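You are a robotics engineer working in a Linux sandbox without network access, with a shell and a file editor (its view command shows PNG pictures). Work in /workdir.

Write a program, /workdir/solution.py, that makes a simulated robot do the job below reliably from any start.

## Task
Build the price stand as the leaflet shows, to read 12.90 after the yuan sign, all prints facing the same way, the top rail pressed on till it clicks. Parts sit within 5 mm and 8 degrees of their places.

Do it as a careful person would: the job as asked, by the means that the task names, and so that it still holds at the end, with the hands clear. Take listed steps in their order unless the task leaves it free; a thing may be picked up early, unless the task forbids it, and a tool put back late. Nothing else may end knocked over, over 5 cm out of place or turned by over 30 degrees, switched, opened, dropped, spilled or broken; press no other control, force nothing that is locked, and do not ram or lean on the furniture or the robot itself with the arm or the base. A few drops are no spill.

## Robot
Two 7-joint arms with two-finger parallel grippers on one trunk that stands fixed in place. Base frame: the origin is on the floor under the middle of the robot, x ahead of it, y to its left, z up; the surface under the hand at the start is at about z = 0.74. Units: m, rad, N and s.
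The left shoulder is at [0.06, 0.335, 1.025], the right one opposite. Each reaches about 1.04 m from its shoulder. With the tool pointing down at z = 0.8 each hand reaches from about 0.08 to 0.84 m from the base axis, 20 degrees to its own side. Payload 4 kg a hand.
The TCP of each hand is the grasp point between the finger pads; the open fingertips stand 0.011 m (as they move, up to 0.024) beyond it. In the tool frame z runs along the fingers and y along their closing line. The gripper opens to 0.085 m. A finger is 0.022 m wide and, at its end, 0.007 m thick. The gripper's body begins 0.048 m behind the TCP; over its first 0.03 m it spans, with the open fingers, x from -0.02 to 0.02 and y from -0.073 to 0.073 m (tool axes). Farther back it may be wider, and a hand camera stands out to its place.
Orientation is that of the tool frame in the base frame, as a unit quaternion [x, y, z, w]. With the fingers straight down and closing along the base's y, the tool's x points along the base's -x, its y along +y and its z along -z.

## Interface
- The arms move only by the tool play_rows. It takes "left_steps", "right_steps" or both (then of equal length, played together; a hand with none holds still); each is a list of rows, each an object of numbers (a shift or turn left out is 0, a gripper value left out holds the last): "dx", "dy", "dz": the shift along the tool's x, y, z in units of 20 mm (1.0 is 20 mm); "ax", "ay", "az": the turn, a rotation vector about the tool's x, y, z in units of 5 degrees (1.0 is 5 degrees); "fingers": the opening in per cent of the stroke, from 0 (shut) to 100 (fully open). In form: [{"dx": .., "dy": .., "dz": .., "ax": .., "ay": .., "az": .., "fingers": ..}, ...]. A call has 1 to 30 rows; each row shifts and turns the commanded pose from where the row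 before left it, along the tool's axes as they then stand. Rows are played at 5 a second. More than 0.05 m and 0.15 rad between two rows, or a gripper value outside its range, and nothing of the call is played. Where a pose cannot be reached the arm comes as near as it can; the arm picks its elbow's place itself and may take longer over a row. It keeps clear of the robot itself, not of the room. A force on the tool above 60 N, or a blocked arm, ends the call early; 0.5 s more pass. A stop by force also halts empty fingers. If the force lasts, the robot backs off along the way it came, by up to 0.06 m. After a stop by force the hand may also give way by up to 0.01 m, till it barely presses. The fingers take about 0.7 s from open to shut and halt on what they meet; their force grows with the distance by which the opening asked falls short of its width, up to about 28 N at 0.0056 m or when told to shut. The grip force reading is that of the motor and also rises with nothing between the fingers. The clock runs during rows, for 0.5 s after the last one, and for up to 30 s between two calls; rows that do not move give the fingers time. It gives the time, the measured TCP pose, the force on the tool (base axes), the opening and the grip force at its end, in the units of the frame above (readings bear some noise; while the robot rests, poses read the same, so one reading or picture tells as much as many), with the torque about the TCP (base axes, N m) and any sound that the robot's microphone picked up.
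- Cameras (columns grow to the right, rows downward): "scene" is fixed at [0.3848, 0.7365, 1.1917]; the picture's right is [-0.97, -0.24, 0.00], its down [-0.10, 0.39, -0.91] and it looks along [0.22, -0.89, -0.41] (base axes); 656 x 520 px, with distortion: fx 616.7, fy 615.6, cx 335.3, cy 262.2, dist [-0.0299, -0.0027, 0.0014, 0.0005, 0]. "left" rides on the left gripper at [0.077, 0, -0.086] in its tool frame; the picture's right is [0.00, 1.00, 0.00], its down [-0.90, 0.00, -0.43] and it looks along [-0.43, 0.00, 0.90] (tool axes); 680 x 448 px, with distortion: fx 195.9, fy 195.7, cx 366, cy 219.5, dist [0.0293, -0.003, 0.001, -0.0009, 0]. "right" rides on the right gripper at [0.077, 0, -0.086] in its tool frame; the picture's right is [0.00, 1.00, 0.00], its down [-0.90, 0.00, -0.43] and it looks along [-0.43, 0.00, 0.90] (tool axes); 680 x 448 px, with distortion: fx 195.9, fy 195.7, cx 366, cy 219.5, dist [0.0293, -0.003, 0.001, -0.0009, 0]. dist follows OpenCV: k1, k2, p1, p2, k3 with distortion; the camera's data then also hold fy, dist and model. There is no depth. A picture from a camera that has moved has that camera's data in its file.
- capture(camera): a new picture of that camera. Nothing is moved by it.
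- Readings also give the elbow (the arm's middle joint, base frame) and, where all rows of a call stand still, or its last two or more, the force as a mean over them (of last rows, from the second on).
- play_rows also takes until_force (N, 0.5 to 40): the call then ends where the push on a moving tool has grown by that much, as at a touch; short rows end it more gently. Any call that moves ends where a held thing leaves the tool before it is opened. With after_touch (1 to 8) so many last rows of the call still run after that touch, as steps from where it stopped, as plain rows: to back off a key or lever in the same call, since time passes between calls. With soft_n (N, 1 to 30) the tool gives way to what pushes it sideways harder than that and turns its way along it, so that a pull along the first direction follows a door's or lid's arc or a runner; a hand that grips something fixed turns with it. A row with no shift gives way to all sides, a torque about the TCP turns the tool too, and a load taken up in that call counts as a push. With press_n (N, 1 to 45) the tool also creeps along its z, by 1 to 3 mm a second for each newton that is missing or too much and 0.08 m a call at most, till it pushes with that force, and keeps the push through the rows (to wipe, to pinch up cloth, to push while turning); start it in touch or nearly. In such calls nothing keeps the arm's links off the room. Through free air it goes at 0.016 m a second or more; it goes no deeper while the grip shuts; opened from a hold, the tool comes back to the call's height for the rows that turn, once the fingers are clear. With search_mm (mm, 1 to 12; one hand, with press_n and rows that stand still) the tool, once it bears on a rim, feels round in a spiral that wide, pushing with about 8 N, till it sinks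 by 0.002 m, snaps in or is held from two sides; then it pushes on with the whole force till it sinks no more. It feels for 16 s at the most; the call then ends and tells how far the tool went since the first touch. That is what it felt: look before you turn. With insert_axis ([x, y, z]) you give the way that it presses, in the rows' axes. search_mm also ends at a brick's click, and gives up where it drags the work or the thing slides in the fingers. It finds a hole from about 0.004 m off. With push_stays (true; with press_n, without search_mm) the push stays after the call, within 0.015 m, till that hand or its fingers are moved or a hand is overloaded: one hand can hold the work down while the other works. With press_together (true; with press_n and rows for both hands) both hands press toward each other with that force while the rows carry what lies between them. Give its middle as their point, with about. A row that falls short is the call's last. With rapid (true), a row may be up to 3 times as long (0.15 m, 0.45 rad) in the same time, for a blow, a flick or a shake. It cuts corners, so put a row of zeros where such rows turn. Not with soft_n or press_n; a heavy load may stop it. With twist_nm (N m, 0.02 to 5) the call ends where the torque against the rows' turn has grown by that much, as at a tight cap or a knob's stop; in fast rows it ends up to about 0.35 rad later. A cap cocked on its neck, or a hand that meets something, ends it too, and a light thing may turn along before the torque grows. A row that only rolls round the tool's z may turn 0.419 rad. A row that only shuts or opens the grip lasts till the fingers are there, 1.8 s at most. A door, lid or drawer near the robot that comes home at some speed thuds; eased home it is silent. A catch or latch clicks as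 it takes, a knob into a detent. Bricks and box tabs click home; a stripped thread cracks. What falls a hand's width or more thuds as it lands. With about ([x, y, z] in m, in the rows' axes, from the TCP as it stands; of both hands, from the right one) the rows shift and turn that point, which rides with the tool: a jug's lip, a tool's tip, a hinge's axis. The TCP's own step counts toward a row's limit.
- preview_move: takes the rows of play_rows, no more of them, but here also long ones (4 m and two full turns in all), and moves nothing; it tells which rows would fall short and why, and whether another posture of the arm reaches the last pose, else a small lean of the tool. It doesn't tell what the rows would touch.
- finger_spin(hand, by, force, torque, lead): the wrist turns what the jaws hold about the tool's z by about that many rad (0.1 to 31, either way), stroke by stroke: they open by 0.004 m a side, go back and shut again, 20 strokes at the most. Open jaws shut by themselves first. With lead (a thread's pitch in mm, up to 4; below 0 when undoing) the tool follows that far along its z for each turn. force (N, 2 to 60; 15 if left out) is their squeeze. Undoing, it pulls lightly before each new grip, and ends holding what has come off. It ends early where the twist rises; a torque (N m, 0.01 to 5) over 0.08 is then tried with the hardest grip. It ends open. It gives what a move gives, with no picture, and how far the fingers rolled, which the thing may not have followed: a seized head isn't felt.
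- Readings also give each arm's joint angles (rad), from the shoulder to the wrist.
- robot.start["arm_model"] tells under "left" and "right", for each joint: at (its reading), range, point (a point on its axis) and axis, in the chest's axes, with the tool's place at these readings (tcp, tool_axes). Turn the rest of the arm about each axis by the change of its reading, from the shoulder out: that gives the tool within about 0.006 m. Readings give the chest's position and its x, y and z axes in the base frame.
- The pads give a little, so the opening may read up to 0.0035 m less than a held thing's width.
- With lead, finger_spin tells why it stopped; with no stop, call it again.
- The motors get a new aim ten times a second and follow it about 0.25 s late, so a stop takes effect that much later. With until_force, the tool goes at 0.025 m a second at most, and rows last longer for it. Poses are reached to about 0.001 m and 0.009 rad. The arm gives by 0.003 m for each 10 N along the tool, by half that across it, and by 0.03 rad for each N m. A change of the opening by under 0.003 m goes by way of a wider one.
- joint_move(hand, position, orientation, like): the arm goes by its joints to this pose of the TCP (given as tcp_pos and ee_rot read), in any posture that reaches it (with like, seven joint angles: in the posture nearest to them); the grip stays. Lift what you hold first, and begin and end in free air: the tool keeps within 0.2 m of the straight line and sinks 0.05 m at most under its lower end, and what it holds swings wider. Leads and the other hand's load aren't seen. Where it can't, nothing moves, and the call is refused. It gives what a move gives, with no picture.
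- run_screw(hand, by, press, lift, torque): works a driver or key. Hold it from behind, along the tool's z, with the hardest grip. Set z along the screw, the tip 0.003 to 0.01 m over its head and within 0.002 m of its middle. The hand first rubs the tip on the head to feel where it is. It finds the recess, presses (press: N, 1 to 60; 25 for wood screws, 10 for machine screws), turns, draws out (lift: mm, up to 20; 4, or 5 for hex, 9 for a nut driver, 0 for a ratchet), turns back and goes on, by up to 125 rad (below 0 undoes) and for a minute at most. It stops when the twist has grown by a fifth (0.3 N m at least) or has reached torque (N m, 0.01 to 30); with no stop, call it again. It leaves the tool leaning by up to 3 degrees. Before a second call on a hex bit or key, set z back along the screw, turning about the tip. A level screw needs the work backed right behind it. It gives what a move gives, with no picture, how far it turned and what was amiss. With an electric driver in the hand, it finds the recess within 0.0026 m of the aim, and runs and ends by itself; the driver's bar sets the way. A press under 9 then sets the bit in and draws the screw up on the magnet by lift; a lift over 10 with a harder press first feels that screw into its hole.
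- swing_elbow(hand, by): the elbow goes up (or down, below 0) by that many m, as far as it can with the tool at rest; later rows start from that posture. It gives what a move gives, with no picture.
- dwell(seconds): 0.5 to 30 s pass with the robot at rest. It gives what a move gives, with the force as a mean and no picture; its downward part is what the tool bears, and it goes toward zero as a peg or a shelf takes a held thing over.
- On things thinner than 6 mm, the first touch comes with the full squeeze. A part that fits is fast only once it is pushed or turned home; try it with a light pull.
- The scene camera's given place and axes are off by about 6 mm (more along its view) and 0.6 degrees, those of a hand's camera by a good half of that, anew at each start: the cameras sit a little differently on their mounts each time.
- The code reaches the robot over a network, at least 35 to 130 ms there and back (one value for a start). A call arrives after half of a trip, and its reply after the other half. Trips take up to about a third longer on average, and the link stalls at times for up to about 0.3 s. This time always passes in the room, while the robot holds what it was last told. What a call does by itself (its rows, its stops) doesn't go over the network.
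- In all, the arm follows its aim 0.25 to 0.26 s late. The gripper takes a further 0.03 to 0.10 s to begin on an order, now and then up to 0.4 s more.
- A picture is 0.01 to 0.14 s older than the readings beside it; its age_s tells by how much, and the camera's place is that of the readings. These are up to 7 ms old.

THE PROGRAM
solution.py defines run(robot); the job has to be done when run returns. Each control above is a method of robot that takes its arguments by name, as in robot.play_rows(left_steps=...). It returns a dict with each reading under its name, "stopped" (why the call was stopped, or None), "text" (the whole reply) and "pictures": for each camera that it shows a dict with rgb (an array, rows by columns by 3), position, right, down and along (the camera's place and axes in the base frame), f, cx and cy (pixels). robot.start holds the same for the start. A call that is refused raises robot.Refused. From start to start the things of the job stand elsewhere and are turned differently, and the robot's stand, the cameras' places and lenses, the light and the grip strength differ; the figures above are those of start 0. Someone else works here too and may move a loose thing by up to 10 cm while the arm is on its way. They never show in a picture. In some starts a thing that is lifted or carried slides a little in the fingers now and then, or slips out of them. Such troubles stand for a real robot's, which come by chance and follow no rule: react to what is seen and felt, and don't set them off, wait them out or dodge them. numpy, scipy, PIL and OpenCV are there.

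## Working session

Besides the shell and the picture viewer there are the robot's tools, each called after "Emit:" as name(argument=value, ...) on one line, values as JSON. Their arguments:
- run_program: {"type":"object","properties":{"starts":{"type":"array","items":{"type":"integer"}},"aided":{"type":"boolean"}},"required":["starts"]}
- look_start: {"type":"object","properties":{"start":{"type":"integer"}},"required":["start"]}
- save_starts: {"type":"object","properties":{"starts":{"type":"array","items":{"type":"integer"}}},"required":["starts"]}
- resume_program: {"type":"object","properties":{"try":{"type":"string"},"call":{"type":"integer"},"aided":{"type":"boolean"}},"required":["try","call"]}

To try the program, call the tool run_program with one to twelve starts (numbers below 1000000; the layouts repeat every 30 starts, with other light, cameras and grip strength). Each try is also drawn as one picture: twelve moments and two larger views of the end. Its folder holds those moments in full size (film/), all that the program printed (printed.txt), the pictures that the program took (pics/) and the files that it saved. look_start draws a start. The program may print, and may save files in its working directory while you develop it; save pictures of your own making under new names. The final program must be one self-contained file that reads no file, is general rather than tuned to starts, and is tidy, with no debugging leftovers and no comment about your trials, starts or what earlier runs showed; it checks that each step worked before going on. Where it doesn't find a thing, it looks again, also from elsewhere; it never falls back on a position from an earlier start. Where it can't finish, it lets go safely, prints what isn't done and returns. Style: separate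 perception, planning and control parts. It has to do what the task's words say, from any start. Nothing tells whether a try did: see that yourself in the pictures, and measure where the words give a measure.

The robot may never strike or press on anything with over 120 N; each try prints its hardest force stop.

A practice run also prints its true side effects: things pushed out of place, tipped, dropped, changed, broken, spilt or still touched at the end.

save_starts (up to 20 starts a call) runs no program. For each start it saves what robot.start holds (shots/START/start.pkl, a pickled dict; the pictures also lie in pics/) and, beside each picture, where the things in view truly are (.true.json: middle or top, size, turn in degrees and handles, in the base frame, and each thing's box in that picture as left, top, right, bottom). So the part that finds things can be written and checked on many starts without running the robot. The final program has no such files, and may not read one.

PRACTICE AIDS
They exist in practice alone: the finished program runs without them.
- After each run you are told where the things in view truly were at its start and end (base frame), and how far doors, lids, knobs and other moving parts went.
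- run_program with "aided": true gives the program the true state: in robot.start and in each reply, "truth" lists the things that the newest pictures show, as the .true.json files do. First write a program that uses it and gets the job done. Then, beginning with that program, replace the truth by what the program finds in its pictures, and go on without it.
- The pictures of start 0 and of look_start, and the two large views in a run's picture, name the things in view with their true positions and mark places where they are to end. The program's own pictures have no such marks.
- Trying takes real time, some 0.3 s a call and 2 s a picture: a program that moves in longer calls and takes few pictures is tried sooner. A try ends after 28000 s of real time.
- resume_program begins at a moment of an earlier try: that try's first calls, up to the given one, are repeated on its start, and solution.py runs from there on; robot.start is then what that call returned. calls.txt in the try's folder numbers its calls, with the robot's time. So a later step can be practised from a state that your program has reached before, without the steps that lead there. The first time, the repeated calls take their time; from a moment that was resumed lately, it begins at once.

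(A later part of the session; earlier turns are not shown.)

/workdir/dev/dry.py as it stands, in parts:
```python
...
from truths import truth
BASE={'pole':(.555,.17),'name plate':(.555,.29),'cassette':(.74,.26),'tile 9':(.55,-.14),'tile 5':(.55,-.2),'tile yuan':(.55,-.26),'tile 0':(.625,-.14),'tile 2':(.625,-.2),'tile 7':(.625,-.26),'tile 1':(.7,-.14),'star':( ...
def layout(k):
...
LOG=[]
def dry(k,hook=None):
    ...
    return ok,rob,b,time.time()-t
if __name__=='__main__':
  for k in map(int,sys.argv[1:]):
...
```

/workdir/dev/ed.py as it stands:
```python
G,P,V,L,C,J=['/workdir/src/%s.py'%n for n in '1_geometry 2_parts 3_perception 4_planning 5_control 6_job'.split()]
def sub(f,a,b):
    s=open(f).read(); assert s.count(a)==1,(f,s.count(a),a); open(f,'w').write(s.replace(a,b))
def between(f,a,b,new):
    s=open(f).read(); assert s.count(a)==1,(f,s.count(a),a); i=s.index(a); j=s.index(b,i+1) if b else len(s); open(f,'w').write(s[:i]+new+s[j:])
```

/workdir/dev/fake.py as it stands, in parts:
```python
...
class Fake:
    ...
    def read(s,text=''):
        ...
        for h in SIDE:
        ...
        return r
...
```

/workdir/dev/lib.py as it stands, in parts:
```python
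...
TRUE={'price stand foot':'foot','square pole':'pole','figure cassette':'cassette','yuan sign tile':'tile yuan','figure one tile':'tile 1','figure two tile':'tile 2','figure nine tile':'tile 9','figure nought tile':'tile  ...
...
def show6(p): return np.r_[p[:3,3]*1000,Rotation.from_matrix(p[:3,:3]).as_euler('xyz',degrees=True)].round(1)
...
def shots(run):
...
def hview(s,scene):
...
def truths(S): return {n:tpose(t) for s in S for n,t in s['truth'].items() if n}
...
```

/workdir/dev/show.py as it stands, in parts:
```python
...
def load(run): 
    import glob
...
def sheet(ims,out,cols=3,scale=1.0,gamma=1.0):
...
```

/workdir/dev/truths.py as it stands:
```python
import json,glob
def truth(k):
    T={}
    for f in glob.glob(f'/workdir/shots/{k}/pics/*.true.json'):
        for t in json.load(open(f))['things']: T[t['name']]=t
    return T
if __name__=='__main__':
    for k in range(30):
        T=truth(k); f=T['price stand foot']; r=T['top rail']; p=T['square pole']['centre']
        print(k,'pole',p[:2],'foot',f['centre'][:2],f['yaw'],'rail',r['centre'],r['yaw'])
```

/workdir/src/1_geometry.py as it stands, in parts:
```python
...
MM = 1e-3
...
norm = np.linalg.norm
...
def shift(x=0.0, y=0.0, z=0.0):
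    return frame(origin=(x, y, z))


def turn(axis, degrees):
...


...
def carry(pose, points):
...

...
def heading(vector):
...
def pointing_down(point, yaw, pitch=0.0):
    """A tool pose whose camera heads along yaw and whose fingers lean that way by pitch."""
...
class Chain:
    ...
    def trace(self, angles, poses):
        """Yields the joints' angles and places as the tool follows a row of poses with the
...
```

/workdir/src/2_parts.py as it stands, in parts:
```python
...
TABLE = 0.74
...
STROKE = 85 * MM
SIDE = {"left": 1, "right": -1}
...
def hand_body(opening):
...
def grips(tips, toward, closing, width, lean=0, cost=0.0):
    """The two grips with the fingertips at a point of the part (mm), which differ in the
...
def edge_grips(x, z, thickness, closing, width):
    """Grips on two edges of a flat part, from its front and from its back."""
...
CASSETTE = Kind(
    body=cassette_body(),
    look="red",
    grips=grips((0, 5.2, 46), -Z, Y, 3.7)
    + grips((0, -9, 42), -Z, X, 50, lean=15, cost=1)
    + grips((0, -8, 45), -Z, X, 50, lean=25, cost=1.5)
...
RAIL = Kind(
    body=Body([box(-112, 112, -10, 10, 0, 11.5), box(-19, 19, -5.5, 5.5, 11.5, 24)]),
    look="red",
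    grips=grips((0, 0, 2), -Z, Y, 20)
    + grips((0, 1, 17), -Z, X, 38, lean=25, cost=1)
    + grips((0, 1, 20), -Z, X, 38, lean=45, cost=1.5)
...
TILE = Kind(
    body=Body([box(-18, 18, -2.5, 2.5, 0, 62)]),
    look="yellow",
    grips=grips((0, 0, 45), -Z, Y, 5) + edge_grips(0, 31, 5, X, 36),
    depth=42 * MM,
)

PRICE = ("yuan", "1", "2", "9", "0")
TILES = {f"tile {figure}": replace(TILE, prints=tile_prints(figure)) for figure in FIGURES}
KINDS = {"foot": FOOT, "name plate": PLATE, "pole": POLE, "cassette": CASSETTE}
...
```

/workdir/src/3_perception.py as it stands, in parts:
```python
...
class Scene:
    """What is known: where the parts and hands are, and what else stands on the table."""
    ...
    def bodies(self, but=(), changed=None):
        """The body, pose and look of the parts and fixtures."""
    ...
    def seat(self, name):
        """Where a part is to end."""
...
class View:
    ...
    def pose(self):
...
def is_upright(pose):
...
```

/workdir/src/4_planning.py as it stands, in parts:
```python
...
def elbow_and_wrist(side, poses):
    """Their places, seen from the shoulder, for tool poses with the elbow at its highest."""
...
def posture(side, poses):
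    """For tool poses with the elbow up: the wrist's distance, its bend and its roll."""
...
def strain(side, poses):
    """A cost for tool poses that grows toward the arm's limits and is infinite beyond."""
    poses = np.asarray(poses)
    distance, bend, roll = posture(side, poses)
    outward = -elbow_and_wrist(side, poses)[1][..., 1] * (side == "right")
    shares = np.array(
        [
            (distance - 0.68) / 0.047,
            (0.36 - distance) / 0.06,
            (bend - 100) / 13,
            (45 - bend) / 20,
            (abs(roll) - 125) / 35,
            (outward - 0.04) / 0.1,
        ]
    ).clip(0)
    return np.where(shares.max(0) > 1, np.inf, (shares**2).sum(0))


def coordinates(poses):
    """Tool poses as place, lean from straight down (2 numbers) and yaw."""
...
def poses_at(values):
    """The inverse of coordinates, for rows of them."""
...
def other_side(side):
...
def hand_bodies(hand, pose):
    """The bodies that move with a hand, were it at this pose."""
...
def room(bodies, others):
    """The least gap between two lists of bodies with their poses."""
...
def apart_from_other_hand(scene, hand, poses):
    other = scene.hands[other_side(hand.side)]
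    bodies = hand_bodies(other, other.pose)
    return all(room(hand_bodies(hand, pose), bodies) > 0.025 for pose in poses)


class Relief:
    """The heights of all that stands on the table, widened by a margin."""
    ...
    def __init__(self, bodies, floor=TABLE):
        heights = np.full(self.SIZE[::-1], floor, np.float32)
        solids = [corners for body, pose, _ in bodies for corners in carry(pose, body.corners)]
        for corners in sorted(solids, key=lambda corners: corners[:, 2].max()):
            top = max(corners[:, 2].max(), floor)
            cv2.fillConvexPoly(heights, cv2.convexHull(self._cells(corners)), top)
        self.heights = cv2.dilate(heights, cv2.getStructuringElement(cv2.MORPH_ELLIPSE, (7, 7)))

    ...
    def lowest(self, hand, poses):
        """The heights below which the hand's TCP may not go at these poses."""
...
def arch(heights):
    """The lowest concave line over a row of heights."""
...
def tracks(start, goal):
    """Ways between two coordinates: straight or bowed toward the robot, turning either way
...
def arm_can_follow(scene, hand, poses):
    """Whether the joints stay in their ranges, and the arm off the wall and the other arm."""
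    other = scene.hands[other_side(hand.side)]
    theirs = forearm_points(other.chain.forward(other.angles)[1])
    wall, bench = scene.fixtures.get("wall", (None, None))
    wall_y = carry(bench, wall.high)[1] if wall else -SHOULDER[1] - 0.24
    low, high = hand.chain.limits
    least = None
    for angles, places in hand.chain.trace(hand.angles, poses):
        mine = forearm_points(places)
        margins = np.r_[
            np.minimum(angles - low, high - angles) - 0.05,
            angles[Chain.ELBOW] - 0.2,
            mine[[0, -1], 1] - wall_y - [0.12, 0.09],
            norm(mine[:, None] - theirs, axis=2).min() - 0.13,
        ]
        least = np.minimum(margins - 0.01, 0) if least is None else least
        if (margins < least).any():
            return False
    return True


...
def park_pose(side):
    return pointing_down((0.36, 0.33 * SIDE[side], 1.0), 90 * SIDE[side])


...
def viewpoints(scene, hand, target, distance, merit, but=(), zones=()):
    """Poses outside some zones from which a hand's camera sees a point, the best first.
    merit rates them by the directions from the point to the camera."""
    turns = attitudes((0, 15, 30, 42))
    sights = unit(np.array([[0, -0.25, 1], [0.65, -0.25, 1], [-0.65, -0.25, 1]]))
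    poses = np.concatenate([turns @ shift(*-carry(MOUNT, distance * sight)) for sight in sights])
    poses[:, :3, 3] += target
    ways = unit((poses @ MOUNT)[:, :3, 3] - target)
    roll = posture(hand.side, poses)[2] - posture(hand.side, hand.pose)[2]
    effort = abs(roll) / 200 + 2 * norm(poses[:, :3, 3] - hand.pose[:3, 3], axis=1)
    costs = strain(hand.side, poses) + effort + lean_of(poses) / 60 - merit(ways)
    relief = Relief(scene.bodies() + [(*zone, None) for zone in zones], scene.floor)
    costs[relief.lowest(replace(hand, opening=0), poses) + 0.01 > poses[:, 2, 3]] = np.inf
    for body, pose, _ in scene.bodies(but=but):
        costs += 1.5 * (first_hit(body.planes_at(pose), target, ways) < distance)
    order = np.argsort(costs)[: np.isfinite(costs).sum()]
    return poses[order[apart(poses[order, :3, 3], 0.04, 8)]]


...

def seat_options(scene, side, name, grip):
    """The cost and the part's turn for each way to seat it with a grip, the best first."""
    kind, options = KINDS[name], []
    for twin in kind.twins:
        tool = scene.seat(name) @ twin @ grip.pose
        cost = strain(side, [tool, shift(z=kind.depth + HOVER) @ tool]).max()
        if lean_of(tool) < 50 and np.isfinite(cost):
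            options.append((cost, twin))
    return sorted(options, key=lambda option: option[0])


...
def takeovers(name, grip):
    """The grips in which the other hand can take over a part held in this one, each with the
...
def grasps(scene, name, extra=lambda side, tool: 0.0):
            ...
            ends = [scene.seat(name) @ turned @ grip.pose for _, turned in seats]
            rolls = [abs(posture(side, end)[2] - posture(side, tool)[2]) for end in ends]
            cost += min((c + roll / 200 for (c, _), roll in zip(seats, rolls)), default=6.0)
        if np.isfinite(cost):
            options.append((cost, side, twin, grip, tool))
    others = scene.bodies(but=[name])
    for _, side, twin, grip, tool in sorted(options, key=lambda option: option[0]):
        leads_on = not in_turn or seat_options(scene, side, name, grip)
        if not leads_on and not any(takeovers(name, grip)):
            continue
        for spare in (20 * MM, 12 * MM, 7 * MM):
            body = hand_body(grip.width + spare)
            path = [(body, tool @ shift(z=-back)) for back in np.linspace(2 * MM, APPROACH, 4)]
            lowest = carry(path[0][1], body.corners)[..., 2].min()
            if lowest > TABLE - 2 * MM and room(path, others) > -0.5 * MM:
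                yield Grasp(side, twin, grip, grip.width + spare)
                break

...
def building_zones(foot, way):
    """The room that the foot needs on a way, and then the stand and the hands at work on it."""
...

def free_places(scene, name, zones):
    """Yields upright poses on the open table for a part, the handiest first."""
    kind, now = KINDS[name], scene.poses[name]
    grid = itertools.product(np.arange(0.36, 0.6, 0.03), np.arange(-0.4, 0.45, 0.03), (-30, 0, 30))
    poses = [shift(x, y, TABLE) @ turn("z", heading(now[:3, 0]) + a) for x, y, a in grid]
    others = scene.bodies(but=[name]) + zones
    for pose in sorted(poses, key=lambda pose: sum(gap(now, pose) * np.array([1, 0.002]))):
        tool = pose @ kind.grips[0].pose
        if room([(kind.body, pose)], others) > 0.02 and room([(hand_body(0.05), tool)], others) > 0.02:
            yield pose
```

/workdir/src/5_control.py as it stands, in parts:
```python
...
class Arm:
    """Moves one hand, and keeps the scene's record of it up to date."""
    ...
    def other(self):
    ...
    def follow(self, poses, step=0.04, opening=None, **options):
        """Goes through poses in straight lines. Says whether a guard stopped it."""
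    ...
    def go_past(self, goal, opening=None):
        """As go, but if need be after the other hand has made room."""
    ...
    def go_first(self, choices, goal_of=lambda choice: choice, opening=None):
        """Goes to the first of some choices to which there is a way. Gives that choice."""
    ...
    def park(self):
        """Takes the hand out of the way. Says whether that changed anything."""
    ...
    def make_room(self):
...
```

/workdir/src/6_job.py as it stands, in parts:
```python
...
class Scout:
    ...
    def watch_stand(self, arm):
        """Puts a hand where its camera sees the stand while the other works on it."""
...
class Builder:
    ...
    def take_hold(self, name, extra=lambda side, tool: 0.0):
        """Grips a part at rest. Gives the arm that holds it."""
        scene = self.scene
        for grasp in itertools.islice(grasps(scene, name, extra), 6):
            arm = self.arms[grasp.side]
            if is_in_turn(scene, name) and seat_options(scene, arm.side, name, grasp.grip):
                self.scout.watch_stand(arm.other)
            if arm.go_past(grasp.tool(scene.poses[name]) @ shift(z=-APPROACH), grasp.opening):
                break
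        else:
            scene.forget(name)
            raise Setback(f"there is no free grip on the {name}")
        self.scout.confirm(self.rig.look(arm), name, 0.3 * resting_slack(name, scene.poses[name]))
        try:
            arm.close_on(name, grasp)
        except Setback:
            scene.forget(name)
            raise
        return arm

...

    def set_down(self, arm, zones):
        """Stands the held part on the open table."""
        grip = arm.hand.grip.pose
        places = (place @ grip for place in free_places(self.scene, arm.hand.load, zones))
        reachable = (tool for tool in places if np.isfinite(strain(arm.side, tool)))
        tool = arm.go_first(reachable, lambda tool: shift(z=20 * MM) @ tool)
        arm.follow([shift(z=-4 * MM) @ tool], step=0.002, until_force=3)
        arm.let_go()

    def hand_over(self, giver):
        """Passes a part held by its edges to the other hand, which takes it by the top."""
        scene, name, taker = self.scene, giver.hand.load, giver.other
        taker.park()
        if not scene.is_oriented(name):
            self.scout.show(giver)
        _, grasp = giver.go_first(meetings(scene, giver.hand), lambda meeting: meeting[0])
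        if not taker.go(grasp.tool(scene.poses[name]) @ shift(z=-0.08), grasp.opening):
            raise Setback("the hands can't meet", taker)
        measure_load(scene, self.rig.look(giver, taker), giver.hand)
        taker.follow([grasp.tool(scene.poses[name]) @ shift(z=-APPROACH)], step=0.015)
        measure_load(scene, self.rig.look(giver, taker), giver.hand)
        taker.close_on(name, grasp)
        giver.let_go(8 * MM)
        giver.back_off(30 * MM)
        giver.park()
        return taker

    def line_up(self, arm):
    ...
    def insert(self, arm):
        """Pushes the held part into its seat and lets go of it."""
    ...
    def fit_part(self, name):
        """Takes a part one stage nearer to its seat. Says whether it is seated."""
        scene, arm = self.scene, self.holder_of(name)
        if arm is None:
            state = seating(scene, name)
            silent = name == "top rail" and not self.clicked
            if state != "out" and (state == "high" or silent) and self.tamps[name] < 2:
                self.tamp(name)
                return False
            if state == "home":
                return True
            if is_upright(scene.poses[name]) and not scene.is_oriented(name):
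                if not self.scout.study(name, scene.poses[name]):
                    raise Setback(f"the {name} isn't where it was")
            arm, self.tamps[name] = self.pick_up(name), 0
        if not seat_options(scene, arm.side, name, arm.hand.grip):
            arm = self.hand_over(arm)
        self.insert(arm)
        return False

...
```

```bash
cd /workdir && cat > /tmp/d1.py <<'E'
import sys; sys.argv=['x']
exec(open('/workdir/dev/dry.py').read().replace("if __name__=='__main__':","if 0:"))
import traceback
_g=Arm.go
def go(s,goal,o=None):
    t=time.time(); r=_g(s,goal,o)
    print('go' if r else 'NOWAY',s.side,(coordinates(goal)*[1000,1000,1000,57.3,57.3,57.3]).round(),np.degrees(s.hand.angles).round(),'%.1f'%(time.time()-t),[f.name for f in traceback.extract_stack()[-5:-1]]); return r
Arm.go=go
class Stop(Exception): pass
def hook(b,n):
    if n=='name plate': raise Stop
try: dry(1,hook)
except Stop: pass
E
export OMP_NUM_THREADS=1; python3 /tmp/d1.py | sed -n '11,50p' | cut -c1-200
```

```text
go right [470. -80. 950.  25.   0. -90.] [ -7.  28. -33. 100. -12.  47.  76.] 0.3 ['dry', 'build', '<lambda>', 'survey']
go left [ 627.   20.  827.    0.   -0. -101.] [  33.   57.   10.   55.   -9.   69. -103.] 0.2 ['do_step', 'place_foot', 'take_hold', 'go_past']
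NOWAY left [558. -33. 861.  -0.   0. -90.] [  45.   39.   10.   95.   -9.   47. -110.] 1.3 ['study', 'look_round', 'go_first', 'go_past']
NOWAY right [ 360. -330. 1000.   -0.   -0.  -90.] [ -7.  28. -33. 100. -12.  47.  76.] 1.1 ['go_first', 'go_past', 'make_room', 'park']
NOWAY left [ 321.   31.  861.   -0.    0. -120.] [  45.   39.   10.   95.   -9.   47. -110.] 0.8 ['study', 'look_round', 'go_first', 'go_past']
NOWAY right [ 360. -330. 1000.   -0.   -0.  -90.] [ -7.  28. -33. 100. -12.  47.  76.] 1.0 ['go_first', 'go_past', 'make_room', 'park']
NOWAY left [ 522.  -85.  861.   -0.    0. -120.] [  45.   39.   10.   95.   -9.   47. -110.] 0.8 ['study', 'look_round', 'go_first', 'go_past']
NOWAY right [ 360. -330. 1000.   -0.   -0.  -90.] [ -7.  28. -33. 100. -12.  47.  76.] 1.1 ['go_first', 'go_past', 'make_room', 'park']
NOWAY left [ 465. -113.  861.   -0.    0. -150.] [  45.   39.   10.   95.   -9.   47. -110.] 0.7 ['study', 'look_round', 'go_first', 'go_past']
NOWAY right [ 360. -330. 1000.   -0.   -0.  -90.] [ -7.  28. -33. 100. -12.  47.  76.] 0.9 ['go_first', 'go_past', 'make_room', 'park']
NOWAY left [339.  -9. 882. -13.   8. -90.] [  45.   39.   10.   95.   -9.   47. -110.] 2.0 ['study', 'look_round', 'go_first', 'go_past']
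NOWAY right [ 360. -330. 1000.   -0.   -0.  -90.] [ -7.  28. -33. 100. -12.  47.  76.] 1.2 ['go_first', 'go_past', 'make_room', 'park']
NOWAY left [ 349.   88.  861.   -0.    0. -150.] [  45.   39.   10.   95.   -9.   47. -110.] 1.1 ['study', 'look_round', 'go_first', 'go_past']
NOWAY right [ 360. -330. 1000.   -0.   -0.  -90.] [ -7.  28. -33. 100. -12.  47.  76.] 1.3 ['go_first', 'go_past', 'make_room', 'park']
NOWAY left [563.  54. 851. -15.  -0. -60.] [  45.   39.   10.   95.   -9.   47. -110.] 1.5 ['study', 'look_round', 'go_first', 'go_past']
NOWAY right [ 360. -330. 1000.   -0.   -0.  -90.] [ -7.  28. -33. 100. -12.  47.  76.] 1.1 ['go_first', 'go_past', 'make_room', 'park']
NOWAY left [ 401. -108.  861.    0.    0.  180.] [  45.   39.   10.   95.   -9.   47. -110.] 1.0 ['study', 'look_round', 'go_first', 'go_past']
NOWAY right [ 360. -330. 1000.   -0.   -0.  -90.] [ -7.  28. -33. 100. -12.  47.  76.] 1.1 ['go_first', 'go_past', 'make_room', 'park']
NOWAY left [558. -33. 861.  -0.   0. -90.] [  45.   39.   10.   95.   -9.   47. -110.] 1.5 ['study', 'look_round', 'go_first', 'go_past']
NOWAY right [ 360. -330. 1000.   -0.   -0.  -90.] [ -7.  28. -33. 100. -12.  47.  76.] 1.2 ['go_first', 'go_past', 'make_room', 'park']
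NOWAY left [ 321.   31.  861.   -0.    0. -120.] [  45.   39.   10.   95.   -9.   47. -110.] 1.2 ['study', 'look_round', 'go_first', 'go_past']
NOWAY right [ 360. -330. 1000.   -0.   -0.  -90.] [ -7.  28. -33. 100. -12.  47.  76.] 1.1 ['go_first', 'go_past', 'make_room', 'park']
NOWAY left [ 522.  -85.  861.   -0.    0. -120.] [  45.   39.   10.   95.   -9.   47. -110.] 0.8 ['study', 'look_round', 'go_first', 'go_past']
NOWAY right [ 360. -330. 1000.   -0.   -0.  -90.] [ -7.  28. -33. 100. -12.  47.  76.] 1.0 ['go_first', 'go_past', 'make_room', 'park']
NOWAY left [ 465. -113.  861.   -0.    0. -150.] [  45.   39.   10.   95.   -9.   47. -110.] 0.7 ['study', 'look_round', 'go_first', 'go_past']
NOWAY right [ 360. -330. 1000.   -0.   -0.  -90.] [ -7.  28. -33. 100. -12.  47.  76.] 1.1 ['go_first', 'go_past', 'make_room', 'park']
NOWAY left [339.  -9. 882. -13.   8. -90.] [  45.   39.   10.   95.   -9.   47. -110.] 1.7 ['study', 'look_round', 'go_first', 'go_past']
NOWAY right [ 360. -330. 1000.   -0.   -0.  -90.] [ -7.  28. -33. 100. -12.  47.  76.] 1.1 ['go_first', 'go_past', 'make_room', 'park']
NOWAY left [ 349.   88.  861.   -0.    0. -150.] [  45.   39.   10.   95.   -9.   47. -110.] 0.7 ['study', 'look_round', 'go_first', 'go_past']
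NOWAY right [ 360. -330. 1000.   -0.   -0.  -90.] [ -7.  28. -33. 100. -12.  47.  76.] 1.0 ['go_first', 'go_past', 'make_room', 'park']
NOWAY left [563.  54. 851. -15.  -0. -60.] [  45.   39.   10.   95.   -9.   47. -110.] 1.5 ['study', 'look_round', 'go_first', 'go_past']
NOWAY right [ 360. -330. 1000.   -0.   -0.  -90.] [ -7.  28. -33. 100. -12.  47.  76.] 0.8 ['go_first', 'go_past', 'make_room', 'park']
NOWAY left [ 401. -108.  861.    0.    0.  180.] [  45.   39.   10.   95.   -9.   47. -110.] 0.8 ['study', 'look_round', 'go_first', 'go_past']
NOWAY right [ 360. -330. 1000.   -0.   -0.  -90.] [ -7.  28. -33. 100. -12.  47.  76.] 0.9 ['go_first', 'go_past', 'make_room', 'park']
NOWAY left [558. -33. 861.  -0.   0. -90.] [  45.   39.   10.   95.   -9.   47. -110.] 1.2 ['study', 'look_round', 'go_first', 'go_past']
NOWAY right [ 360. -330. 1000.   -0.   -0.  -90.] [ -7.  28. -33. 100. -12.  47.  76.] 0.6 ['go_first', 'go_past', 'make_room', 'park']
NOWAY left [ 321.   31.  861.   -0.    0. -120.] [  45.   39.   10.   95.   -9.   47. -110.] 0.5 ['study', 'look_round', 'go_first', 'go_past']
NOWAY right [ 360. -330. 1000.   -0.   -0.  -90.] [ -7.  28. -33. 100. -12.  47.  76.] 0.8 ['go_first', 'go_past', 'make_room', 'park']
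NOWAY left [ 522.  -85.  861.   -0.    0. -120.] [  45.   39.   10.   95.   -9.   47. -110.] 0.6 ['study', 'look_round', 'go_first', 'go_past']
NOWAY right [ 360. -330. 1000.   -0.   -0.  -90.] [ -7.  28. -33. 100. -12.  47.  76.] 0.9 ['go_first', 'go_past', 'make_room', 'park']
```

```bash
cd /workdir && python3 - <<'E'
exec(open('/workdir/dev/ed.py').read())
sub(L,'''    return all(room(hand_bodies(hand, pose), bodies) > 0.025 for pose in poses)
''','''    least = min(0.025, room(hand_bodies(hand, hand.pose), bodies) - 3 * MM)
    return all(room(hand_bodies(hand, pose), bodies) > least for pose in poses)
''')
sub(J,'''                self.scout.watch_stand(arm.other)
            if arm.go_past(''','''                self.scout.watch_stand(arm.other)
            else:
                arm.other.park()
            if arm.go_past(''')
E
export OMP_NUM_THREADS=1; (python3 dev/dry.py $(seq 0 14) > /tmp/a.txt 2>&1 &) ; timeout 560 python3 dev/dry.py $(seq 15 29) > /tmp/b.txt 2>&1; sleep 10; cat /tmp/a.txt /tmp/b.txt
```

```text
0 True clock 282 cpu 15 elbow-wall 0.32 foot:r28/15 cassette:l3/0 top rail:l20/0
1 True clock 333 cpu 16 elbow-wall 0.19 foot:l28/0 cassette:l3/0 top rail:l20/0
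2 False clock 480 cpu 31 elbow-wall 0.16 top rail:l20/0 foot:l28/0 cassette:l50/15 !!there is no free grip on the tile 1 !!there is no free grip on the tile 1 !!there is no free grip on the tile 1 !!there is no free grip on the tile 1 !!there is no free grip on the tile 1 !!there is no free grip on the tile 1 !!there is no free grip on the tile 1 !!there is no free grip on the tile 1 !!there is no free grip on the tile 1 !!there is no fr
3 True clock 312 cpu 25 elbow-wall 0.24 top rail:l20/0 !!the left hand finds no way foot:r28/0 cassette:l3/0 top rail:l38/25
4 True clock 302 cpu 13 elbow-wall 0.20 top rail:l20/0 foot:l28/0 cassette:l3/0 top rail:l20/0
5 True clock 302 cpu 12 elbow-wall 0.27 foot:r28/0 cassette:l3/0 top rail:l20/0
6 True clock 309 cpu 13 elbow-wall 0.23 cassette:l50/15 top rail:l20/0
7 False clock 439 cpu 31 elbow-wall 0.13 foot:r28/0 cassette:l50/15 !!there is no free grip on the tile 1 !!there is no free grip on the tile 1 !!there is no free grip on the tile 1 !!there is no free grip on the tile 1 !!there is no free grip on the tile 1 !!there is no free grip on the tile 1 !!there is no free grip on the tile 1 !!there is no free grip on the tile 1 !!there is no free grip on the tile 1 !!there is no free grip on the 
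8 False clock 436 cpu 37 elbow-wall 0.13 foot:l28/0 cassette:l50/15 !!the right hand finds no way !!there is no free grip on the tile 1 !!there is no free grip on the tile 1 !!there is no free grip on the tile 1 !!there is no free grip on the tile 1 !!there is no free grip on the tile 1 !!there is no free grip on the tile 1 !!there is no free grip on the tile 1 !!there is no free grip on the tile 1 !!there is no free grip on the tile 1 !
9 True clock 272 cpu 10 elbow-wall 0.20 cassette:l3/0 top rail:l20/0
10 True clock 290 cpu 18 elbow-wall 0.22 foot:r28/0 cassette:l3/0 top rail:l38/24
11 True clock 317 cpu 14 elbow-wall 0.21 foot:l28/0 cassette:l50/15 top rail:l20/0
15 True clock 289 cpu 22 elbow-wall 0.25 foot:l28/0 !!the left hand finds no way cassette:l50/15 top rail:l20/0
16 True clock 280 cpu 13 elbow-wall 0.19 foot:l28/0 cassette:l3/0 top rail:l20/0
17 False clock 354 cpu 25 elbow-wall 0.21 foot:l28/0 !!there is no free grip on the cassette !!there is no free grip on the cassette !!there is no free grip on the cassette !!there is no free grip on the cassette !!there is no free grip on the cassette !!there is no free grip on the cassette !!there is no free grip on the cassette !!there is no free grip on the cassette !!there is no free grip on the cassette !!there is no free grip on th
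18 True clock 283 cpu 11 elbow-wall 0.22 foot:r28/0 cassette:l3/0 top rail:l20/0
19 True clock 269 cpu 10 elbow-wall 0.27 foot:r28/0 cassette:l3/0 top rail:l20/0
20 True clock 295 cpu 13 elbow-wall 0.22 foot:r28/0 cassette:l3/0 top rail:l38/24
21 True clock 278 cpu 15 elbow-wall 0.27 foot:r28/0 cassette:l3/0 top rail:l20/0
22 True clock 290 cpu 10 elbow-wall 0.22 cassette:l3/0 top rail:l20/0
23 False clock 453 cpu 29 elbow-wall 0.17 foot:l28/0 cassette:l50/15 !!there is no free grip on the tile 1 !!there is no free grip on the tile 1 !!there is no free grip on the tile 1 !!there is no free grip on the tile 1 !!there is no free grip on the tile 1 !!there is no free grip on the tile 1 !!there is no free grip on the tile 1 !!there is no free grip on the tile 1 !!there is no free grip on the tile 1 !!there is no free grip on the 
24 True clock 278 cpu 13 elbow-wall 0.22 foot:r28/0 cassette:l3/0 top rail:l20/0
25 True clock 292 cpu 14 elbow-wall 0.22 foot:r28/0 cassette:l3/0 top rail:l20/0
26 True clock 330 cpu 17 elbow-wall 0.22 top rail:l20/0 foot:r28/0 cassette:l3/0 top rail:l20/0
27 True clock 283 cpu 22 elbow-wall 0.25 foot:l28/0 !!the left hand finds no way cassette:l50/15 top rail:l20/0
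28 True clock 306 cpu 14 elbow-wall 0.19 foot:l28/0 cassette:l3/0 top rail:l38/24
29 True clock 308 cpu 17 elbow-wall 0.19 top rail:l20/0 foot:l28/0 cassette:l3/0 top rail:l38/25
```

```bash
cd /workdir && python3 - <<'E'
exec(open('/workdir/dev/ed.py').read())
sub(P,'''    grips=grips((0, 0, 45), -Z, Y, 5) + edge_grips(0, 31, 5, X, 36),
''','''    grips=grips((0, 0, 45), -Z, Y, 5)
    + grips((-2, 0, 48), -Z, Y, 5, lean=20, cost=0.5)
    + grips((2, 0, 48), -Z, Y, 5, lean=-20, cost=0.5)
    + edge_grips(0, 31, 5, X, 36),
''')
E
cat > /tmp/d1.py <<'E'
import sys; args=sys.argv[1:]; sys.argv=['x']
exec(open('/workdir/dev/dry.py').read().replace("if __name__=='__main__':","if 0:"))
import traceback
_g=Arm.go
def go(s,goal,o=None):
    r=_g(s,goal,o)
    if not r: print('NOWAY',s.side,(coordinates(s.pose)*[1000,1000,1000,57.3,57.3,57.3]).round(),(coordinates(goal)*[1000,1000,1000,57.3,57.3,57.3]).round(),np.degrees(s.hand.angles).round(),[f.name for f in traceback.extract_stack()[-5:-2]])
    return r
Arm.go=go
_gf=Arm.go_first
def gf(s,*a,**k):
    try: return _gf(s,*a,**k)
    except Setback: print('  first failed',[f.name for f in traceback.extract_stack()[-5:-1]]); raise
Arm.go_first=gf
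for k in args:
    print(k); ok,rob,b,t=dry(int(k)); print(ok,LOG[:6])
for g in TILE.grips[2:6:2]: print(show6(g.pose), g.pose[:3,2])
E
export OMP_NUM_THREADS=1; grep -E "^1[234] " /tmp/a.txt | cut -c1-200;  python3 /tmp/d1.py 3 15 8 17 | uniq | cut -c1-220 | head -50; python3 dev/truths.py | grep -E "^(17|15) "
```

```text
3
NOWAY left [443. -51. 796.  -0.  -0.  90.] [ 390. -280.  786.    0.   -0.   90.] [ 32.  49. -23.  84.  22.  51.  28.] ['set_down', 'gf', 'go_first']
NOWAY left [443. -51. 796.  -0.  -0.  90.] [ 360. -280.  786.    0.   -0.   90.] [ 32.  49. -23.  84.  22.  51.  28.] ['set_down', 'gf', 'go_first']
NOWAY left [443. -51. 796.  -0.  -0.  90.] [ 390. -310.  786.    0.   -0.   90.] [ 32.  49. -23.  84.  22.  51.  28.] ['set_down', 'gf', 'go_first']
NOWAY left [443. -51. 796.  -0.  -0.  90.] [ 360. -310.  786.    0.   -0.   90.] [ 32.  49. -23.  84.  22.  51.  28.] ['set_down', 'gf', 'go_first']
NOWAY left [443. -51. 796.  -0.  -0.  90.] [ 390. -280.  786.    0.   -0.  120.] [ 32.  49. -23.  84.  22.  51.  28.] ['set_down', 'gf', 'go_first']
NOWAY left [443. -51. 796.  -0.  -0.  90.] [ 360. -280.  786.    0.   -0.   60.] [ 32.  49. -23.  84.  22.  51.  28.] ['set_down', 'gf', 'go_first']
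NOWAY left [443. -51. 796.  -0.  -0.  90.] [ 360. -280.  786.    0.   -0.  120.] [ 32.  49. -23.  84.  22.  51.  28.] ['set_down', 'gf', 'go_first']
NOWAY left [443. -51. 796.  -0.  -0.  90.] [ 390. -310.  786.    0.   -0.   60.] [ 32.  49. -23.  84.  22.  51.  28.] ['set_down', 'gf', 'go_first']
  first failed ['build', 'do_step', 'place_foot', 'set_down']
True ['top rail:l20/0', '!!the left hand finds no way', 'foot:r28/0', 'name plate:l4/0', 'pole:l16/0', 'cassette:l3/0']
15
NOWAY left [ 546. -135.  861.   -0.   -0. -120.] [ 355. -132.  826.    8.  -13.  150.] [  46.   60.    6.   42.   -5.   78. -101.] ['look_round', 'gf', 'go_first']
NOWAY left [ 546. -135.  861.   -0.   -0. -120.] [344. -88. 851.  15.   0. 120.] [  46.   60.    6.   42.   -5.   78. -101.] ['look_round', 'gf', 'go_first']
NOWAY left [ 546. -135.  861.   -0.   -0. -120.] [ 395. -175.  801.   15.  -26.  180.] [  46.   60.    6.   42.   -5.   78. -101.] ['look_round', 'gf', 'go_first']
NOWAY left [ 546. -135.  861.   -0.   -0. -120.] [ 485. -170.  851.    8.  -13.   -0.] [  46.   60.    6.   42.   -5.   78. -101.] ['look_round', 'gf', 'go_first']
NOWAY left [ 546. -135.  861.   -0.   -0. -120.] [448. -71. 893.  26. -15.  60.] [  46.   60.    6.   42.   -5.   78. -101.] ['look_round', 'gf', 'go_first']
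NOWAY left [ 546. -135.  861.   -0.   -0. -120.] [404. -90. 872.  36. -21. 120.] [  46.   60.    6.   42.   -5.   78. -101.] ['look_round', 'gf', 'go_first']
NOWAY left [ 546. -135.  861.   -0.   -0. -120.] [ 499. -122.  895.   -0.  -30.   30.] [  46.   60.    6.   42.   -5.   78. -101.] ['look_round', 'gf', 'go_first']
NOWAY left [ 546. -135.  861.   -0.   -0. -120.] [ 443. -189.  809.   21.  -36. -150.] [  46.   60.    6.   42.   -5.   78. -101.] ['look_round', 'gf', 'go_first']
  first failed ['do_step', 'place_foot', 'study', 'look_round']
NOWAY right [ 360. -330. 1000.   -0.    0.  -90.] [ 442. -162.  861.   -0.   -0.  -30.] [-23.   3. -24. 113.   1.  64.  89.] ['look_round', 'gf', 'go_first']
True ['foot:l28/0', '!!the left hand finds no way', 'name plate:l4/0', 'pole:l16/0', 'cassette:l50/15', 'tile yuan:r5/0']
8
NOWAY right [245. -37. 866.   0. -42. 120.] [ 600. -260.  855.    0.   -0.  -90.] [ -47.  -42. -119.  133.   19.   17. -160.] ['fit_part', 'pick_up', 'take_hold']
NOWAY right [ 600. -260.  845.   -0.    0.   90.] [448.  96. 977.   0.   0. 106.] [-170.  -43. -171.   82.   -7.   56.  -89.] ['line_up', 'gf', 'go_first']
  first failed ['do_step', 'fit_part', 'insert', 'line_up']
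NOWAY right [ 600. -260.  845.   -0.    0.   90.] [ 360. -330. 1000.   -0.   -0.  -90.] [-170.  -43. -171.   82.   -7.   56.  -89.] ['build', 'do_step', 'free_itself']
NOWAY right [245. -37. 866.   0. -42. 120.] [ 750. -245.  854.    0.   -0.   90.] [ 79.  30. -19. 134.  72.  55. 140.] ['fit_part', 'pick_up', 'take_hold']
True ['foot:l28/0', 'name plate:l4/0', 'pole:l16/0', 'cassette:l50/15', 'tile yuan:r5/0', '!!the right hand finds no way']
17
False ['foot:l28/0', 'name plate:l4/0', 'pole:l16/0', '!!there is no free grip on the cassette', '!!there is no free grip on the cassette', '!!there is no free grip on the cassette']
[  6.3   0.   70.8 180.  -20.  180. ] [-0.342   0.     -0.9397]
[ -6.3   0.   70.8 180.   20.  180. ] [ 0.342   0.     -0.9397]
15 pole [0.605, 0.12] foot [0.581, -0.031] -23.0 rail [0.711, 0.273, 0.758] -108.0
17 pole [0.605, 0.17] foot [0.667, 0.002] -43.0 rail [0.708, 0.279, 0.758] -108.0
```

```bash
cd /workdir && cat > /tmp/d2.py <<'E'
import sys; sys.argv=['x']
exec(open('/workdir/dev/dry.py').read().replace("if __name__=='__main__':","if 0:"))
class Stop(Exception): pass
B=[]
def hook(b,n):
    if n=='pole': B.append(b); raise Stop
try: dry(17,hook)
except Stop: pass
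b=B[0]; sc=b.scene; sc.seated.append('pole')
for g in CASSETTE.grips[:6]:
    tool=sc.poses['cassette']@g.pose
    print(show6(g.pose),strain('left',[tool,shift(z=.04)@tool]),np.round(posture('left',tool),2),[round(c,2) for c,_ in seat_options(sc,'left','cassette',g)],np.round(posture('left',sc.seat('cassette')@g.pose),2))
    for n,(body,p) in list(sc.fixtures.items())+[(n,sc.body(n)) for n in sc.poses if n!='cassette']:
        r=room([(hand_body(g.width+.007),tool@shift(z=-.002))],[(body,p)])
        if r<.005: print('    ',n,r)
_acf=arm_can_follow
_g=Arm.go
def go(s,goal,o=None):
    r=_g(s,goal,o)
    if not r:
        hand=s.hand; scene=s.scene
        relief = Relief(scene.bodies(but=[hand.load]), scene.floor); print(relief.lowest(hand,np.array([hand.pose,goal])))
        for track in list(tracks(*coordinates(np.array([hand.pose,goal]))))[:6]:
            poses=poses_at(track); h=relief.lowest(hand,poses); poses[:,2,3]=arch(np.maximum(h,.8)); print(h.max().round(3),arm_can_follow(scene,hand,poses),apart_from_other_hand(scene,hand,poses), np.degrees(list(hand.chain.trace(hand.angles,poses))[-1][0]).round())
        raise Stop
    return r
Arm.go=go
try: dry(15)
except Stop: pass
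E
export OMP_NUM_THREADS=1; python3 /tmp/d2.py
```

```text
[  0.    5.2  70.3 180.    0.  180. ] [inf inf] [  0.75  97.77 -95.82] [np.float64(0.0)] [ 0.54 57.14 95.48]
[  0.    5.2  70.3 180.    0.    0. ] [inf inf] [ 0.75 97.77 84.18] [np.float64(0.0)] [  0.54  57.14 -84.52]
[  0.  -14.6  63.  180.  -15.   90. ] [0. 0.] [ 0.65 48.93 -8.02] [] [   0.63   82.46 -175.73]
[  0.  -14.6  63.  180.   15.  -90. ] [inf inf] [  0.65  48.93 171.98] [np.float64(0.0)] [ 0.63 82.46  4.27]
[  0.  -17.2  64.7 180.  -25.   90. ] [0.6774 0.343 ] [  0.59  28.54 -12.37] [] [   0.68   99.97 -175.86]
[  0.  -17.2  64.7 180.   25.  -90. ] [inf inf] [  0.59  28.54 167.63] [np.float64(0.24)] [ 0.68 99.97  4.14]
[0.8076 0.7806]
0.808 True False [ 63.  48.  -5.  83.  24.  53. -51.]
0.808 True False [ 63.  48.  -4.  83.  23.  53. -51.]
0.808 True False [ 62.  48.  -6.  83.  25.  53. -52.]
0.808 False False [ 100.   68.   73.   85.  -53.   67. -356.]
0.808 False False [  99.   67.   71.   85.  -51.   66. -357.]
0.808 False False [ 100.   69.   75.   85.  -55.   69. -354.]
```

```bash
cd /workdir && python3 - <<'E'
exec(open('/workdir/dev/ed.py').read())
sub(L,'''    relief = Relief(scene.bodies() + [(*zone, None) for zone in zones], scene.floor)
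''','''    relief = Relief(scene.bodies() + [*zones, other_hand_at_rest(scene, hand)], scene.floor)
''')
sub(L,'''        solids = [corners for body, pose, _ in bodies for corners in carry(pose, body.corners)]
''','''        solids = [corners for body, pose, *_ in bodies for corners in carry(pose, body.corners)]
''')
sub(L,'''    return pointing_down((0.36, 0.33 * SIDE[side], 1.0), 90 * SIDE[side])
''','''    return pointing_down((0.36, 0.37 * SIDE[side], 1.0), 90 * SIDE[side])


def other_hand_at_rest(scene, hand):
    """The other hand's body, and its pose once it has made what room it can."""
    other = scene.hands[other_side(hand.side)]
    return hand_body(STROKE), other.pose if other.load else park_pose(other.side)
''')
sub(L,'''    outward = -elbow_and_wrist(side, poses)[1][..., 1] * (side == "right")
''','''    wrist = elbow_and_wrist(side, poses)[1]
''')
sub(L,'''            (outward - 0.04) / 0.1,
''','''            (0.24 - wrist[..., 0]) / 0.08,
            (-0.04 - wrist[..., 1]) / 0.1 * (side == "right"),
''')
sub(L,'''            mine[[0, -1], 1] - wall_y - [0.12, 0.09],
''','''            mine[[0, -1], 1] - wall_y - [0.12, 0.09],
            mine[-1, 0] - 0.19,
''')
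sub(L,'''        if not leads_on and not any(takeovers(name, grip)):
''','''        if not (leads_on or can_stand(scene, name) or any(takeovers(name, grip))):
''')
sub(L,'''def seat_options(''','''def can_stand(scene, name):
    """Whether a part, turned as it is, would stand on the table with its top up."""
    return name in ("cassette", "top rail") and is_upright(scene.poses[name])


def seat_options(''')
between(L,'def free_places(',None,'''def free_places(scene, hand, zones):
    """Yields poses at which a hand stands its load on the open table, the handiest first."""
    kind, now = KINDS[hand.load], scene.poses[hand.load]
    grid = itertools.product(np.arange(0.33, 0.6, 0.03), np.arange(-0.4, 0.45, 0.03), (-30, 0, 30))
    places = np.array([shift(x, y, TABLE) @ turn("z", heading(now[:3, 0]) + a) for x, y, a in grid])
    tools = places @ hand.grip.pose
    costs = strain(hand.side, tools) + 4 * abs(places[:, 1, 3] - 0.25 * SIDE[hand.side])
    costs += 3 * norm((places - now)[:, :3, 3], axis=1) + norm((places - now)[:, :3, 0], axis=1) / 3
    others = scene.bodies(but=[hand.load]) + [*zones, other_hand_at_rest(scene, hand)]
    for k in np.argsort(costs)[: np.isfinite(costs).sum()]:
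        hands = [(hand_body(0.06), pose) for pose in (tools[k], places[k] @ kind.grips[0].pose)]
        if room([(kind.body, places[k]), *hands], others) > 0.02:
            yield tools[k]


''')
between(J,'    def set_down(','        arm.follow([shift(z=-4','''    def set_down(self, arm, zones):
        """Stands the held part on the open table."""
        arm.other.make_room()
        places = free_places(self.scene, arm.hand, zones)
        tool = arm.go_first(places, lambda tool: shift(z=20 * MM) @ tool)
''')
sub(J,'''        if not seat_options(scene, arm.side, name, arm.hand.grip):
            arm = self.hand_over(arm)
        self.insert(arm)
''','''        if seat_options(scene, arm.side, name, arm.hand.grip):
            self.insert(arm)
        elif can_stand(scene, name):
            self.set_down(arm, building_zones(scene.poses["foot"], np.zeros(3)))
        else:
            self.hand_over(arm)
''')
sub(J,'''        giver.park()
        return taker
''','''        giver.park()
''')
E
export OMP_NUM_THREADS=1; (python3 dev/dry.py $(seq 0 14) > /tmp/a.txt 2>&1 &) ; timeout 560 python3 dev/dry.py $(seq 15 29) > /tmp/b.txt 2>&1; sleep 30; cat /tmp/a.txt /tmp/b.txt | cut -c1-250
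```

```text
0 True clock 282 cpu 14 elbow-wall 0.32 foot:r28/15 cassette:l3/0 top rail:l20/0
1 True clock 334 cpu 18 elbow-wall 0.19 foot:l28/0 cassette:l3/0 top rail:l20/0
2 True clock 349 cpu 19 elbow-wall 0.21 top rail:l20/0 foot:l28/0 cassette:l50/15 tile 1:r5/20 top rail:l20/0
3 True clock 317 cpu 27 elbow-wall 0.22 top rail:l20/0 foot:r28/0 cassette:l3/0 tile 1:r5/20 top rail:l20/0
4 True clock 301 cpu 15 elbow-wall 0.20 top rail:l20/0 foot:l28/0 cassette:l3/0 top rail:l20/0
5 True clock 288 cpu 14 elbow-wall 0.27 foot:r28/0 cassette:l3/0 top rail:l20/0
6 True clock 310 cpu 11 elbow-wall 0.23 cassette:l50/15 top rail:l20/0
7 True clock 299 cpu 9 elbow-wall 0.22 foot:r28/0 cassette:l50/15 tile 1:r5/20 top rail:l20/0
8 True clock 296 cpu 10 elbow-wall 0.21 foot:l28/0 cassette:l50/15 tile 1:r5/20 top rail:l20/0
9 True clock 272 cpu 9 elbow-wall 0.21 cassette:l3/0 top rail:l20/0
10 True clock 292 cpu 15 elbow-wall 0.22 foot:r28/0 cassette:l3/0 top rail:l38/24
11 True clock 329 cpu 15 elbow-wall 0.21 foot:l28/0 cassette:l50/15 top rail:l20/0
12 False clock 523 cpu 30 elbow-wall 0.26 foot:l28/0 cassette:l3/0 !!there is no free grip on the top rail !!there is no free grip on the top rail !!there is no free grip on the top rail !!there is no free grip on the top rail !!there is no free grip
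13 True clock 277 cpu 10 elbow-wall 0.19 foot:r28/0 cassette:l3/0 top rail:l20/0
15 True clock 295 cpu 12 elbow-wall 0.24 foot:l28/0 cassette:l50/15 top rail:l20/0
16 True clock 283 cpu 14 elbow-wall 0.19 foot:l28/0 cassette:l3/0 top rail:l20/0
17 True clock 357 cpu 20 elbow-wall 0.20 foot:l28/0 cassette:l50/15 cassette:r3/0 tile 1:r5/20 top rail:l20/0
18 True clock 283 cpu 11 elbow-wall 0.22 foot:r28/0 cassette:l3/0 top rail:l20/0
19 False clock 130 cpu 9 elbow-wall 0.27 foot:r28/0 cassette:l3/0 !!the left hand finds no way !!the left hand finds no way !!the left hand finds no way !!the left hand finds no way !!the left hand finds no way !!the left hand finds no way !!the left
20 True clock 295 cpu 11 elbow-wall 0.22 foot:r28/0 cassette:l3/0 top rail:l38/24
21 True clock 279 cpu 14 elbow-wall 0.27 foot:r28/0 cassette:l3/0 top rail:l20/0
22 True clock 291 cpu 9 elbow-wall 0.22 cassette:l3/0 top rail:l20/0
23 True clock 292 cpu 13 elbow-wall 0.19 foot:l28/0 cassette:l50/15 tile 1:r5/20 top rail:l20/0
24 True clock 279 cpu 12 elbow-wall 0.22 foot:r28/0 cassette:l3/0 top rail:l20/0
25 True clock 300 cpu 11 elbow-wall 0.22 foot:r28/0 cassette:l3/0 top rail:l20/0
26 True clock 321 cpu 14 elbow-wall 0.21 top rail:l20/0 foot:r28/0 cassette:l3/0 top rail:l20/0
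27 True clock 282 cpu 15 elbow-wall 0.25 foot:l28/0 cassette:l50/15 top rail:l20/0
28 True clock 306 cpu 13 elbow-wall 0.19 foot:l28/0 cassette:l3/0 top rail:l38/24
29 True clock 308 cpu 16 elbow-wall 0.19 top rail:l20/0 foot:l28/0 cassette:l3/0 top rail:l20/0
```

```bash
cd /workdir && export OMP_NUM_THREADS=1; python3 dev/truths.py | grep -E "^(12|19|14) "; python3 /tmp/d1.py 19 | uniq | cut -c1-220 | head -8; cat > /tmp/d2.py <<'E'
import sys; sys.argv=['x']
exec(open('/workdir/dev/dry.py').read().replace("if __name__=='__main__':","if 0:"))
class Stop(Exception): pass
B=[]
def hook(b,n):
    if n=='tile 0': B.append(b); raise Stop
try: dry(12,hook)
except Stop: pass
b=B[0]; sc=b.scene
for tw in RAIL.twins:
  for g in RAIL.grips[:6]:
    tool=sc.poses['top rail']@tw@g.pose
    print(show6(g.pose),strain('left',[tool,shift(z=.04)@tool]),np.round(posture('left',tool),2),np.round(posture('left',shift(z=.04)@tool),2)[0],[round(c,2) for c,_ in seat_options(sc,'left','top rail',g)],end=' ')
    for n,(body,p) in list(sc.fixtures.items())+[(n,sc.body(n)) for n in sc.poses if n!='top rail']:
        r=room([(hand_body(g.width+.007),tool@shift(z=-.002))],[(body,p)])
        if r<.005: print('    ',n,round(r,4),end='')
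    print()
E
python3 /tmp/d2.py; tail -1 /tmp/a.txt | cut -c1-200
```

```text
12 pole [0.555, 0.07] foot [0.43, -0.141] 123.0 rail [0.868, 0.252, 0.752] -79.0
14 pole [0.605, 0.12] foot [0.549, -0.03] -138.0 rail [0.717, -0.032, 0.752] -71.0
19 pole [0.555, 0.12] foot [0.561, -0.034] -113.0 rail [0.663, 0.24, 0.758] 105.0
19
  first failed ['fit_part', 'pick_up', 'take_hold', 'watch_stand']
False ['foot:r28/0', 'name plate:l4/0', 'pole:l16/0', 'cassette:l3/0', '!!the left hand finds no way', '!!the left hand finds no way']
[  6.3   0.   70.8 180.  -20.  180. ] [-0.342   0.     -0.9397]
[ -6.3   0.   70.8 180.   20.  180. ] [ 0.342   0.     -0.9397]
[  0.    0.   25.9 180.    0.  180. ] [inf inf] [   0.81   93.55 -106.87] 0.82 [np.float64(0.0)]      neighbours 0.0006     leaflet -0.0496
[  0.    0.   25.9 180.    0.    0. ] [inf inf] [ 0.81 93.55 73.13] 0.82 [np.float64(0.0)]      leaflet -0.0676
[  0.   -8.7  37.8 180.  -25.   90. ] [0.0028 0.0069] [  0.68  44.   -27.33] 0.68 [np.float64(0.0), np.float64(0.0)]      leaflet -0.0586
[  0.   -8.7  37.8 180.   25.  -90. ] [0.6277 0.6857] [  0.68  44.   152.67] 0.68 [np.float64(0.0), np.float64(0.0)]      leaflet -0.0586
[  0.  -15.2  36.2 180.  -45.   90. ] [inf inf] [   0.59   16.43 -100.93] 0.59 [np.float64(0.0), np.float64(0.43)]      leaflet -0.0467
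[  0.  -15.2  36.2 180.   45.  -90. ] [inf inf] [ 0.59 16.43 79.07] 0.59 [np.float64(0.0), np.float64(0.43)]      leaflet -0.0467
[  0.    0.   25.9 180.    0.  180. ] [inf inf] [ 0.81 93.55 73.13] 0.82 [np.float64(0.0)]      leaflet -0.0676
[  0.    0.   25.9 180.    0.    0. ] [inf inf] [   0.81   93.55 -106.87] 0.82 [np.float64(0.0)]      neighbours 0.0006     leaflet -0.0496
[  0.   -8.7  37.8 180.  -25.   90. ] [inf inf] [  0.95 116.16 163.91] 0.95 [np.float64(0.0), np.float64(0.0)]      leaflet -0.0697
[  0.   -8.7  37.8 180.   25.  -90. ] [inf inf] [  0.95 116.16 -16.09] 0.95 [np.float64(0.0), np.float64(0.0)]      leaflet -0.0697
[  0.  -15.2  36.2 180.  -45.   90. ] [inf inf] [  1.04 131.91 162.25] 1.04 [np.float64(0.0), np.float64(0.43)]      leaflet -0.0689
[  0.  -15.2  36.2 180.   45.  -90. ] [inf inf] [  1.04 131.91 -17.75] 1.04 [np.float64(0.0), np.float64(0.43)]      leaflet -0.0689
14 True clock 276 cpu 10 elbow-wall 0.27 foot:r28/0 cassette:l50/15 top rail:l38/24
```

```bash
cd /workdir && cat > /tmp/d3.py <<'E'
exec(open('/workdir/dev/lib.py').read())
S=shots(222); T=truths(S); sc=Scene(); V=[hview(s,sc) for s in S]
print(show6(T['top rail']),show6(T['cassette']),set(t['name'] for s in S for t in s['truth'].values()))
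import json
print([ (t['name'],t['centre'],t['size']) for t in json.load(open(glob.glob('/workdir/shots/12/pics/*scene*.true.json')[0]))['things'] if t['name'] not in TRUE])
im=cv2.imread(glob.glob('/workdir/shots/12/pics/*scene*.png')[0])[...,::-1]
sheet([V[1].raw,V[2].raw,cv2.resize(im,(565,448)),V[6].raw],2)
E
cat dev/show.py | head -30; python3 /tmp/d3.py
```

```text
import pickle,sys,numpy as np,cv2
def load(run): 
    import glob
    return pickle.load(open(glob.glob(f'/workdir/runs/{int(run):03d}_*/shots.pkl')[0],'rb'))
def sheet(ims,out,cols=3,scale=1.0,gamma=1.0):
    ims=[cv2.resize(i,None,fx=scale,fy=scale,interpolation=cv2.INTER_CUBIC if scale>1 else cv2.INTER_AREA) for i in ims]
    h=max(i.shape[0] for i in ims);w=max(i.shape[1] for i in ims)
    rows=(len(ims)+cols-1)//cols
    W=np.zeros((h*rows,w*min(cols,len(ims)),3),np.uint8)
    for k,i in enumerate(ims):
        i=(255*(i/255.)**gamma).astype(np.uint8)
        W[k//cols*h:k//cols*h+i.shape[0],k%cols*w:k%cols*w+i.shape[1]]=i
    cv2.imwrite(out,W[...,::-1])
if __name__=='__main__':
    S=load(sys.argv[1]); idx=eval(sys.argv[2]); kw=eval('dict(%s)'%(sys.argv[3] if len(sys.argv)>3 else ''))
    crop=kw.pop('crop',None)
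    ims=[]
    for i in idx:
        im=S[i]['rgb'].copy()
        if crop: im=im[crop[1]:crop[3],crop[0]:crop[2]].copy()
        cv2.putText(im,str(i),(3,12),0,0.4,(255,255,0),1); ims.append(im)
    sheet(ims,'/workdir/v/a.png',**kw)
[868. 252. 740.   0.   0. -79.] [740. 160. 747.   0.   0. -90.] {'figure seven tile', 'price stand foot', 'figure nought tile', 'cup price ticket', 'figure two tile', 'name plate', 'yuan sign tile', 'square pole', 'figure nine tile', 'figure one tile', 'sale star', 'top rail', 'figure five tile', 'shelf divider', 'blue paper cup', 'green paper cup', 'figure cassette'}
[('cup price ticket', [0.645, 0.36, 0.767], [0.07, 0.004, 0.042]), ('shelf divider', [0.665, 0.405, 0.791], [0.21, 0.003, 0.09])]Traceback (most recent call last):
  File "/tmp/d3.py", line 7, in <module>
    sheet([V[1].raw,V[2].raw,cv2.resize(im,(565,448)),V[6].raw],2)
    ~~~~~^^^^^^^^^^^^^^^^^^^^^^^^^^^^^^^^^^^^^^^^^^^^^^^^^^^^^^^^^
  File "/workdir/dev/show.py", line 13, in sheet
    cv2.imwrite(out,W[...,::-1])
    ~~~~~~~~~~~^^^^^^^^^^^^^^^^^
cv2.error: OpenCV(4.12.0) :-1: error: (-5:Bad argument) in function 'imwrite'
> Overload resolution failed:
>  - Expected 'filename' to be a str or path-like object
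>  - Expected 'filename' to be a str or path-like object
```

```bash
cd /workdir && sed -i "s|,V\[6\].raw\],2)|,V[6].raw],'/workdir/v/a.png',2)|" /tmp/d3.py && python3 /tmp/d3.py >/dev/null && echo ok
```

```text
ok
```

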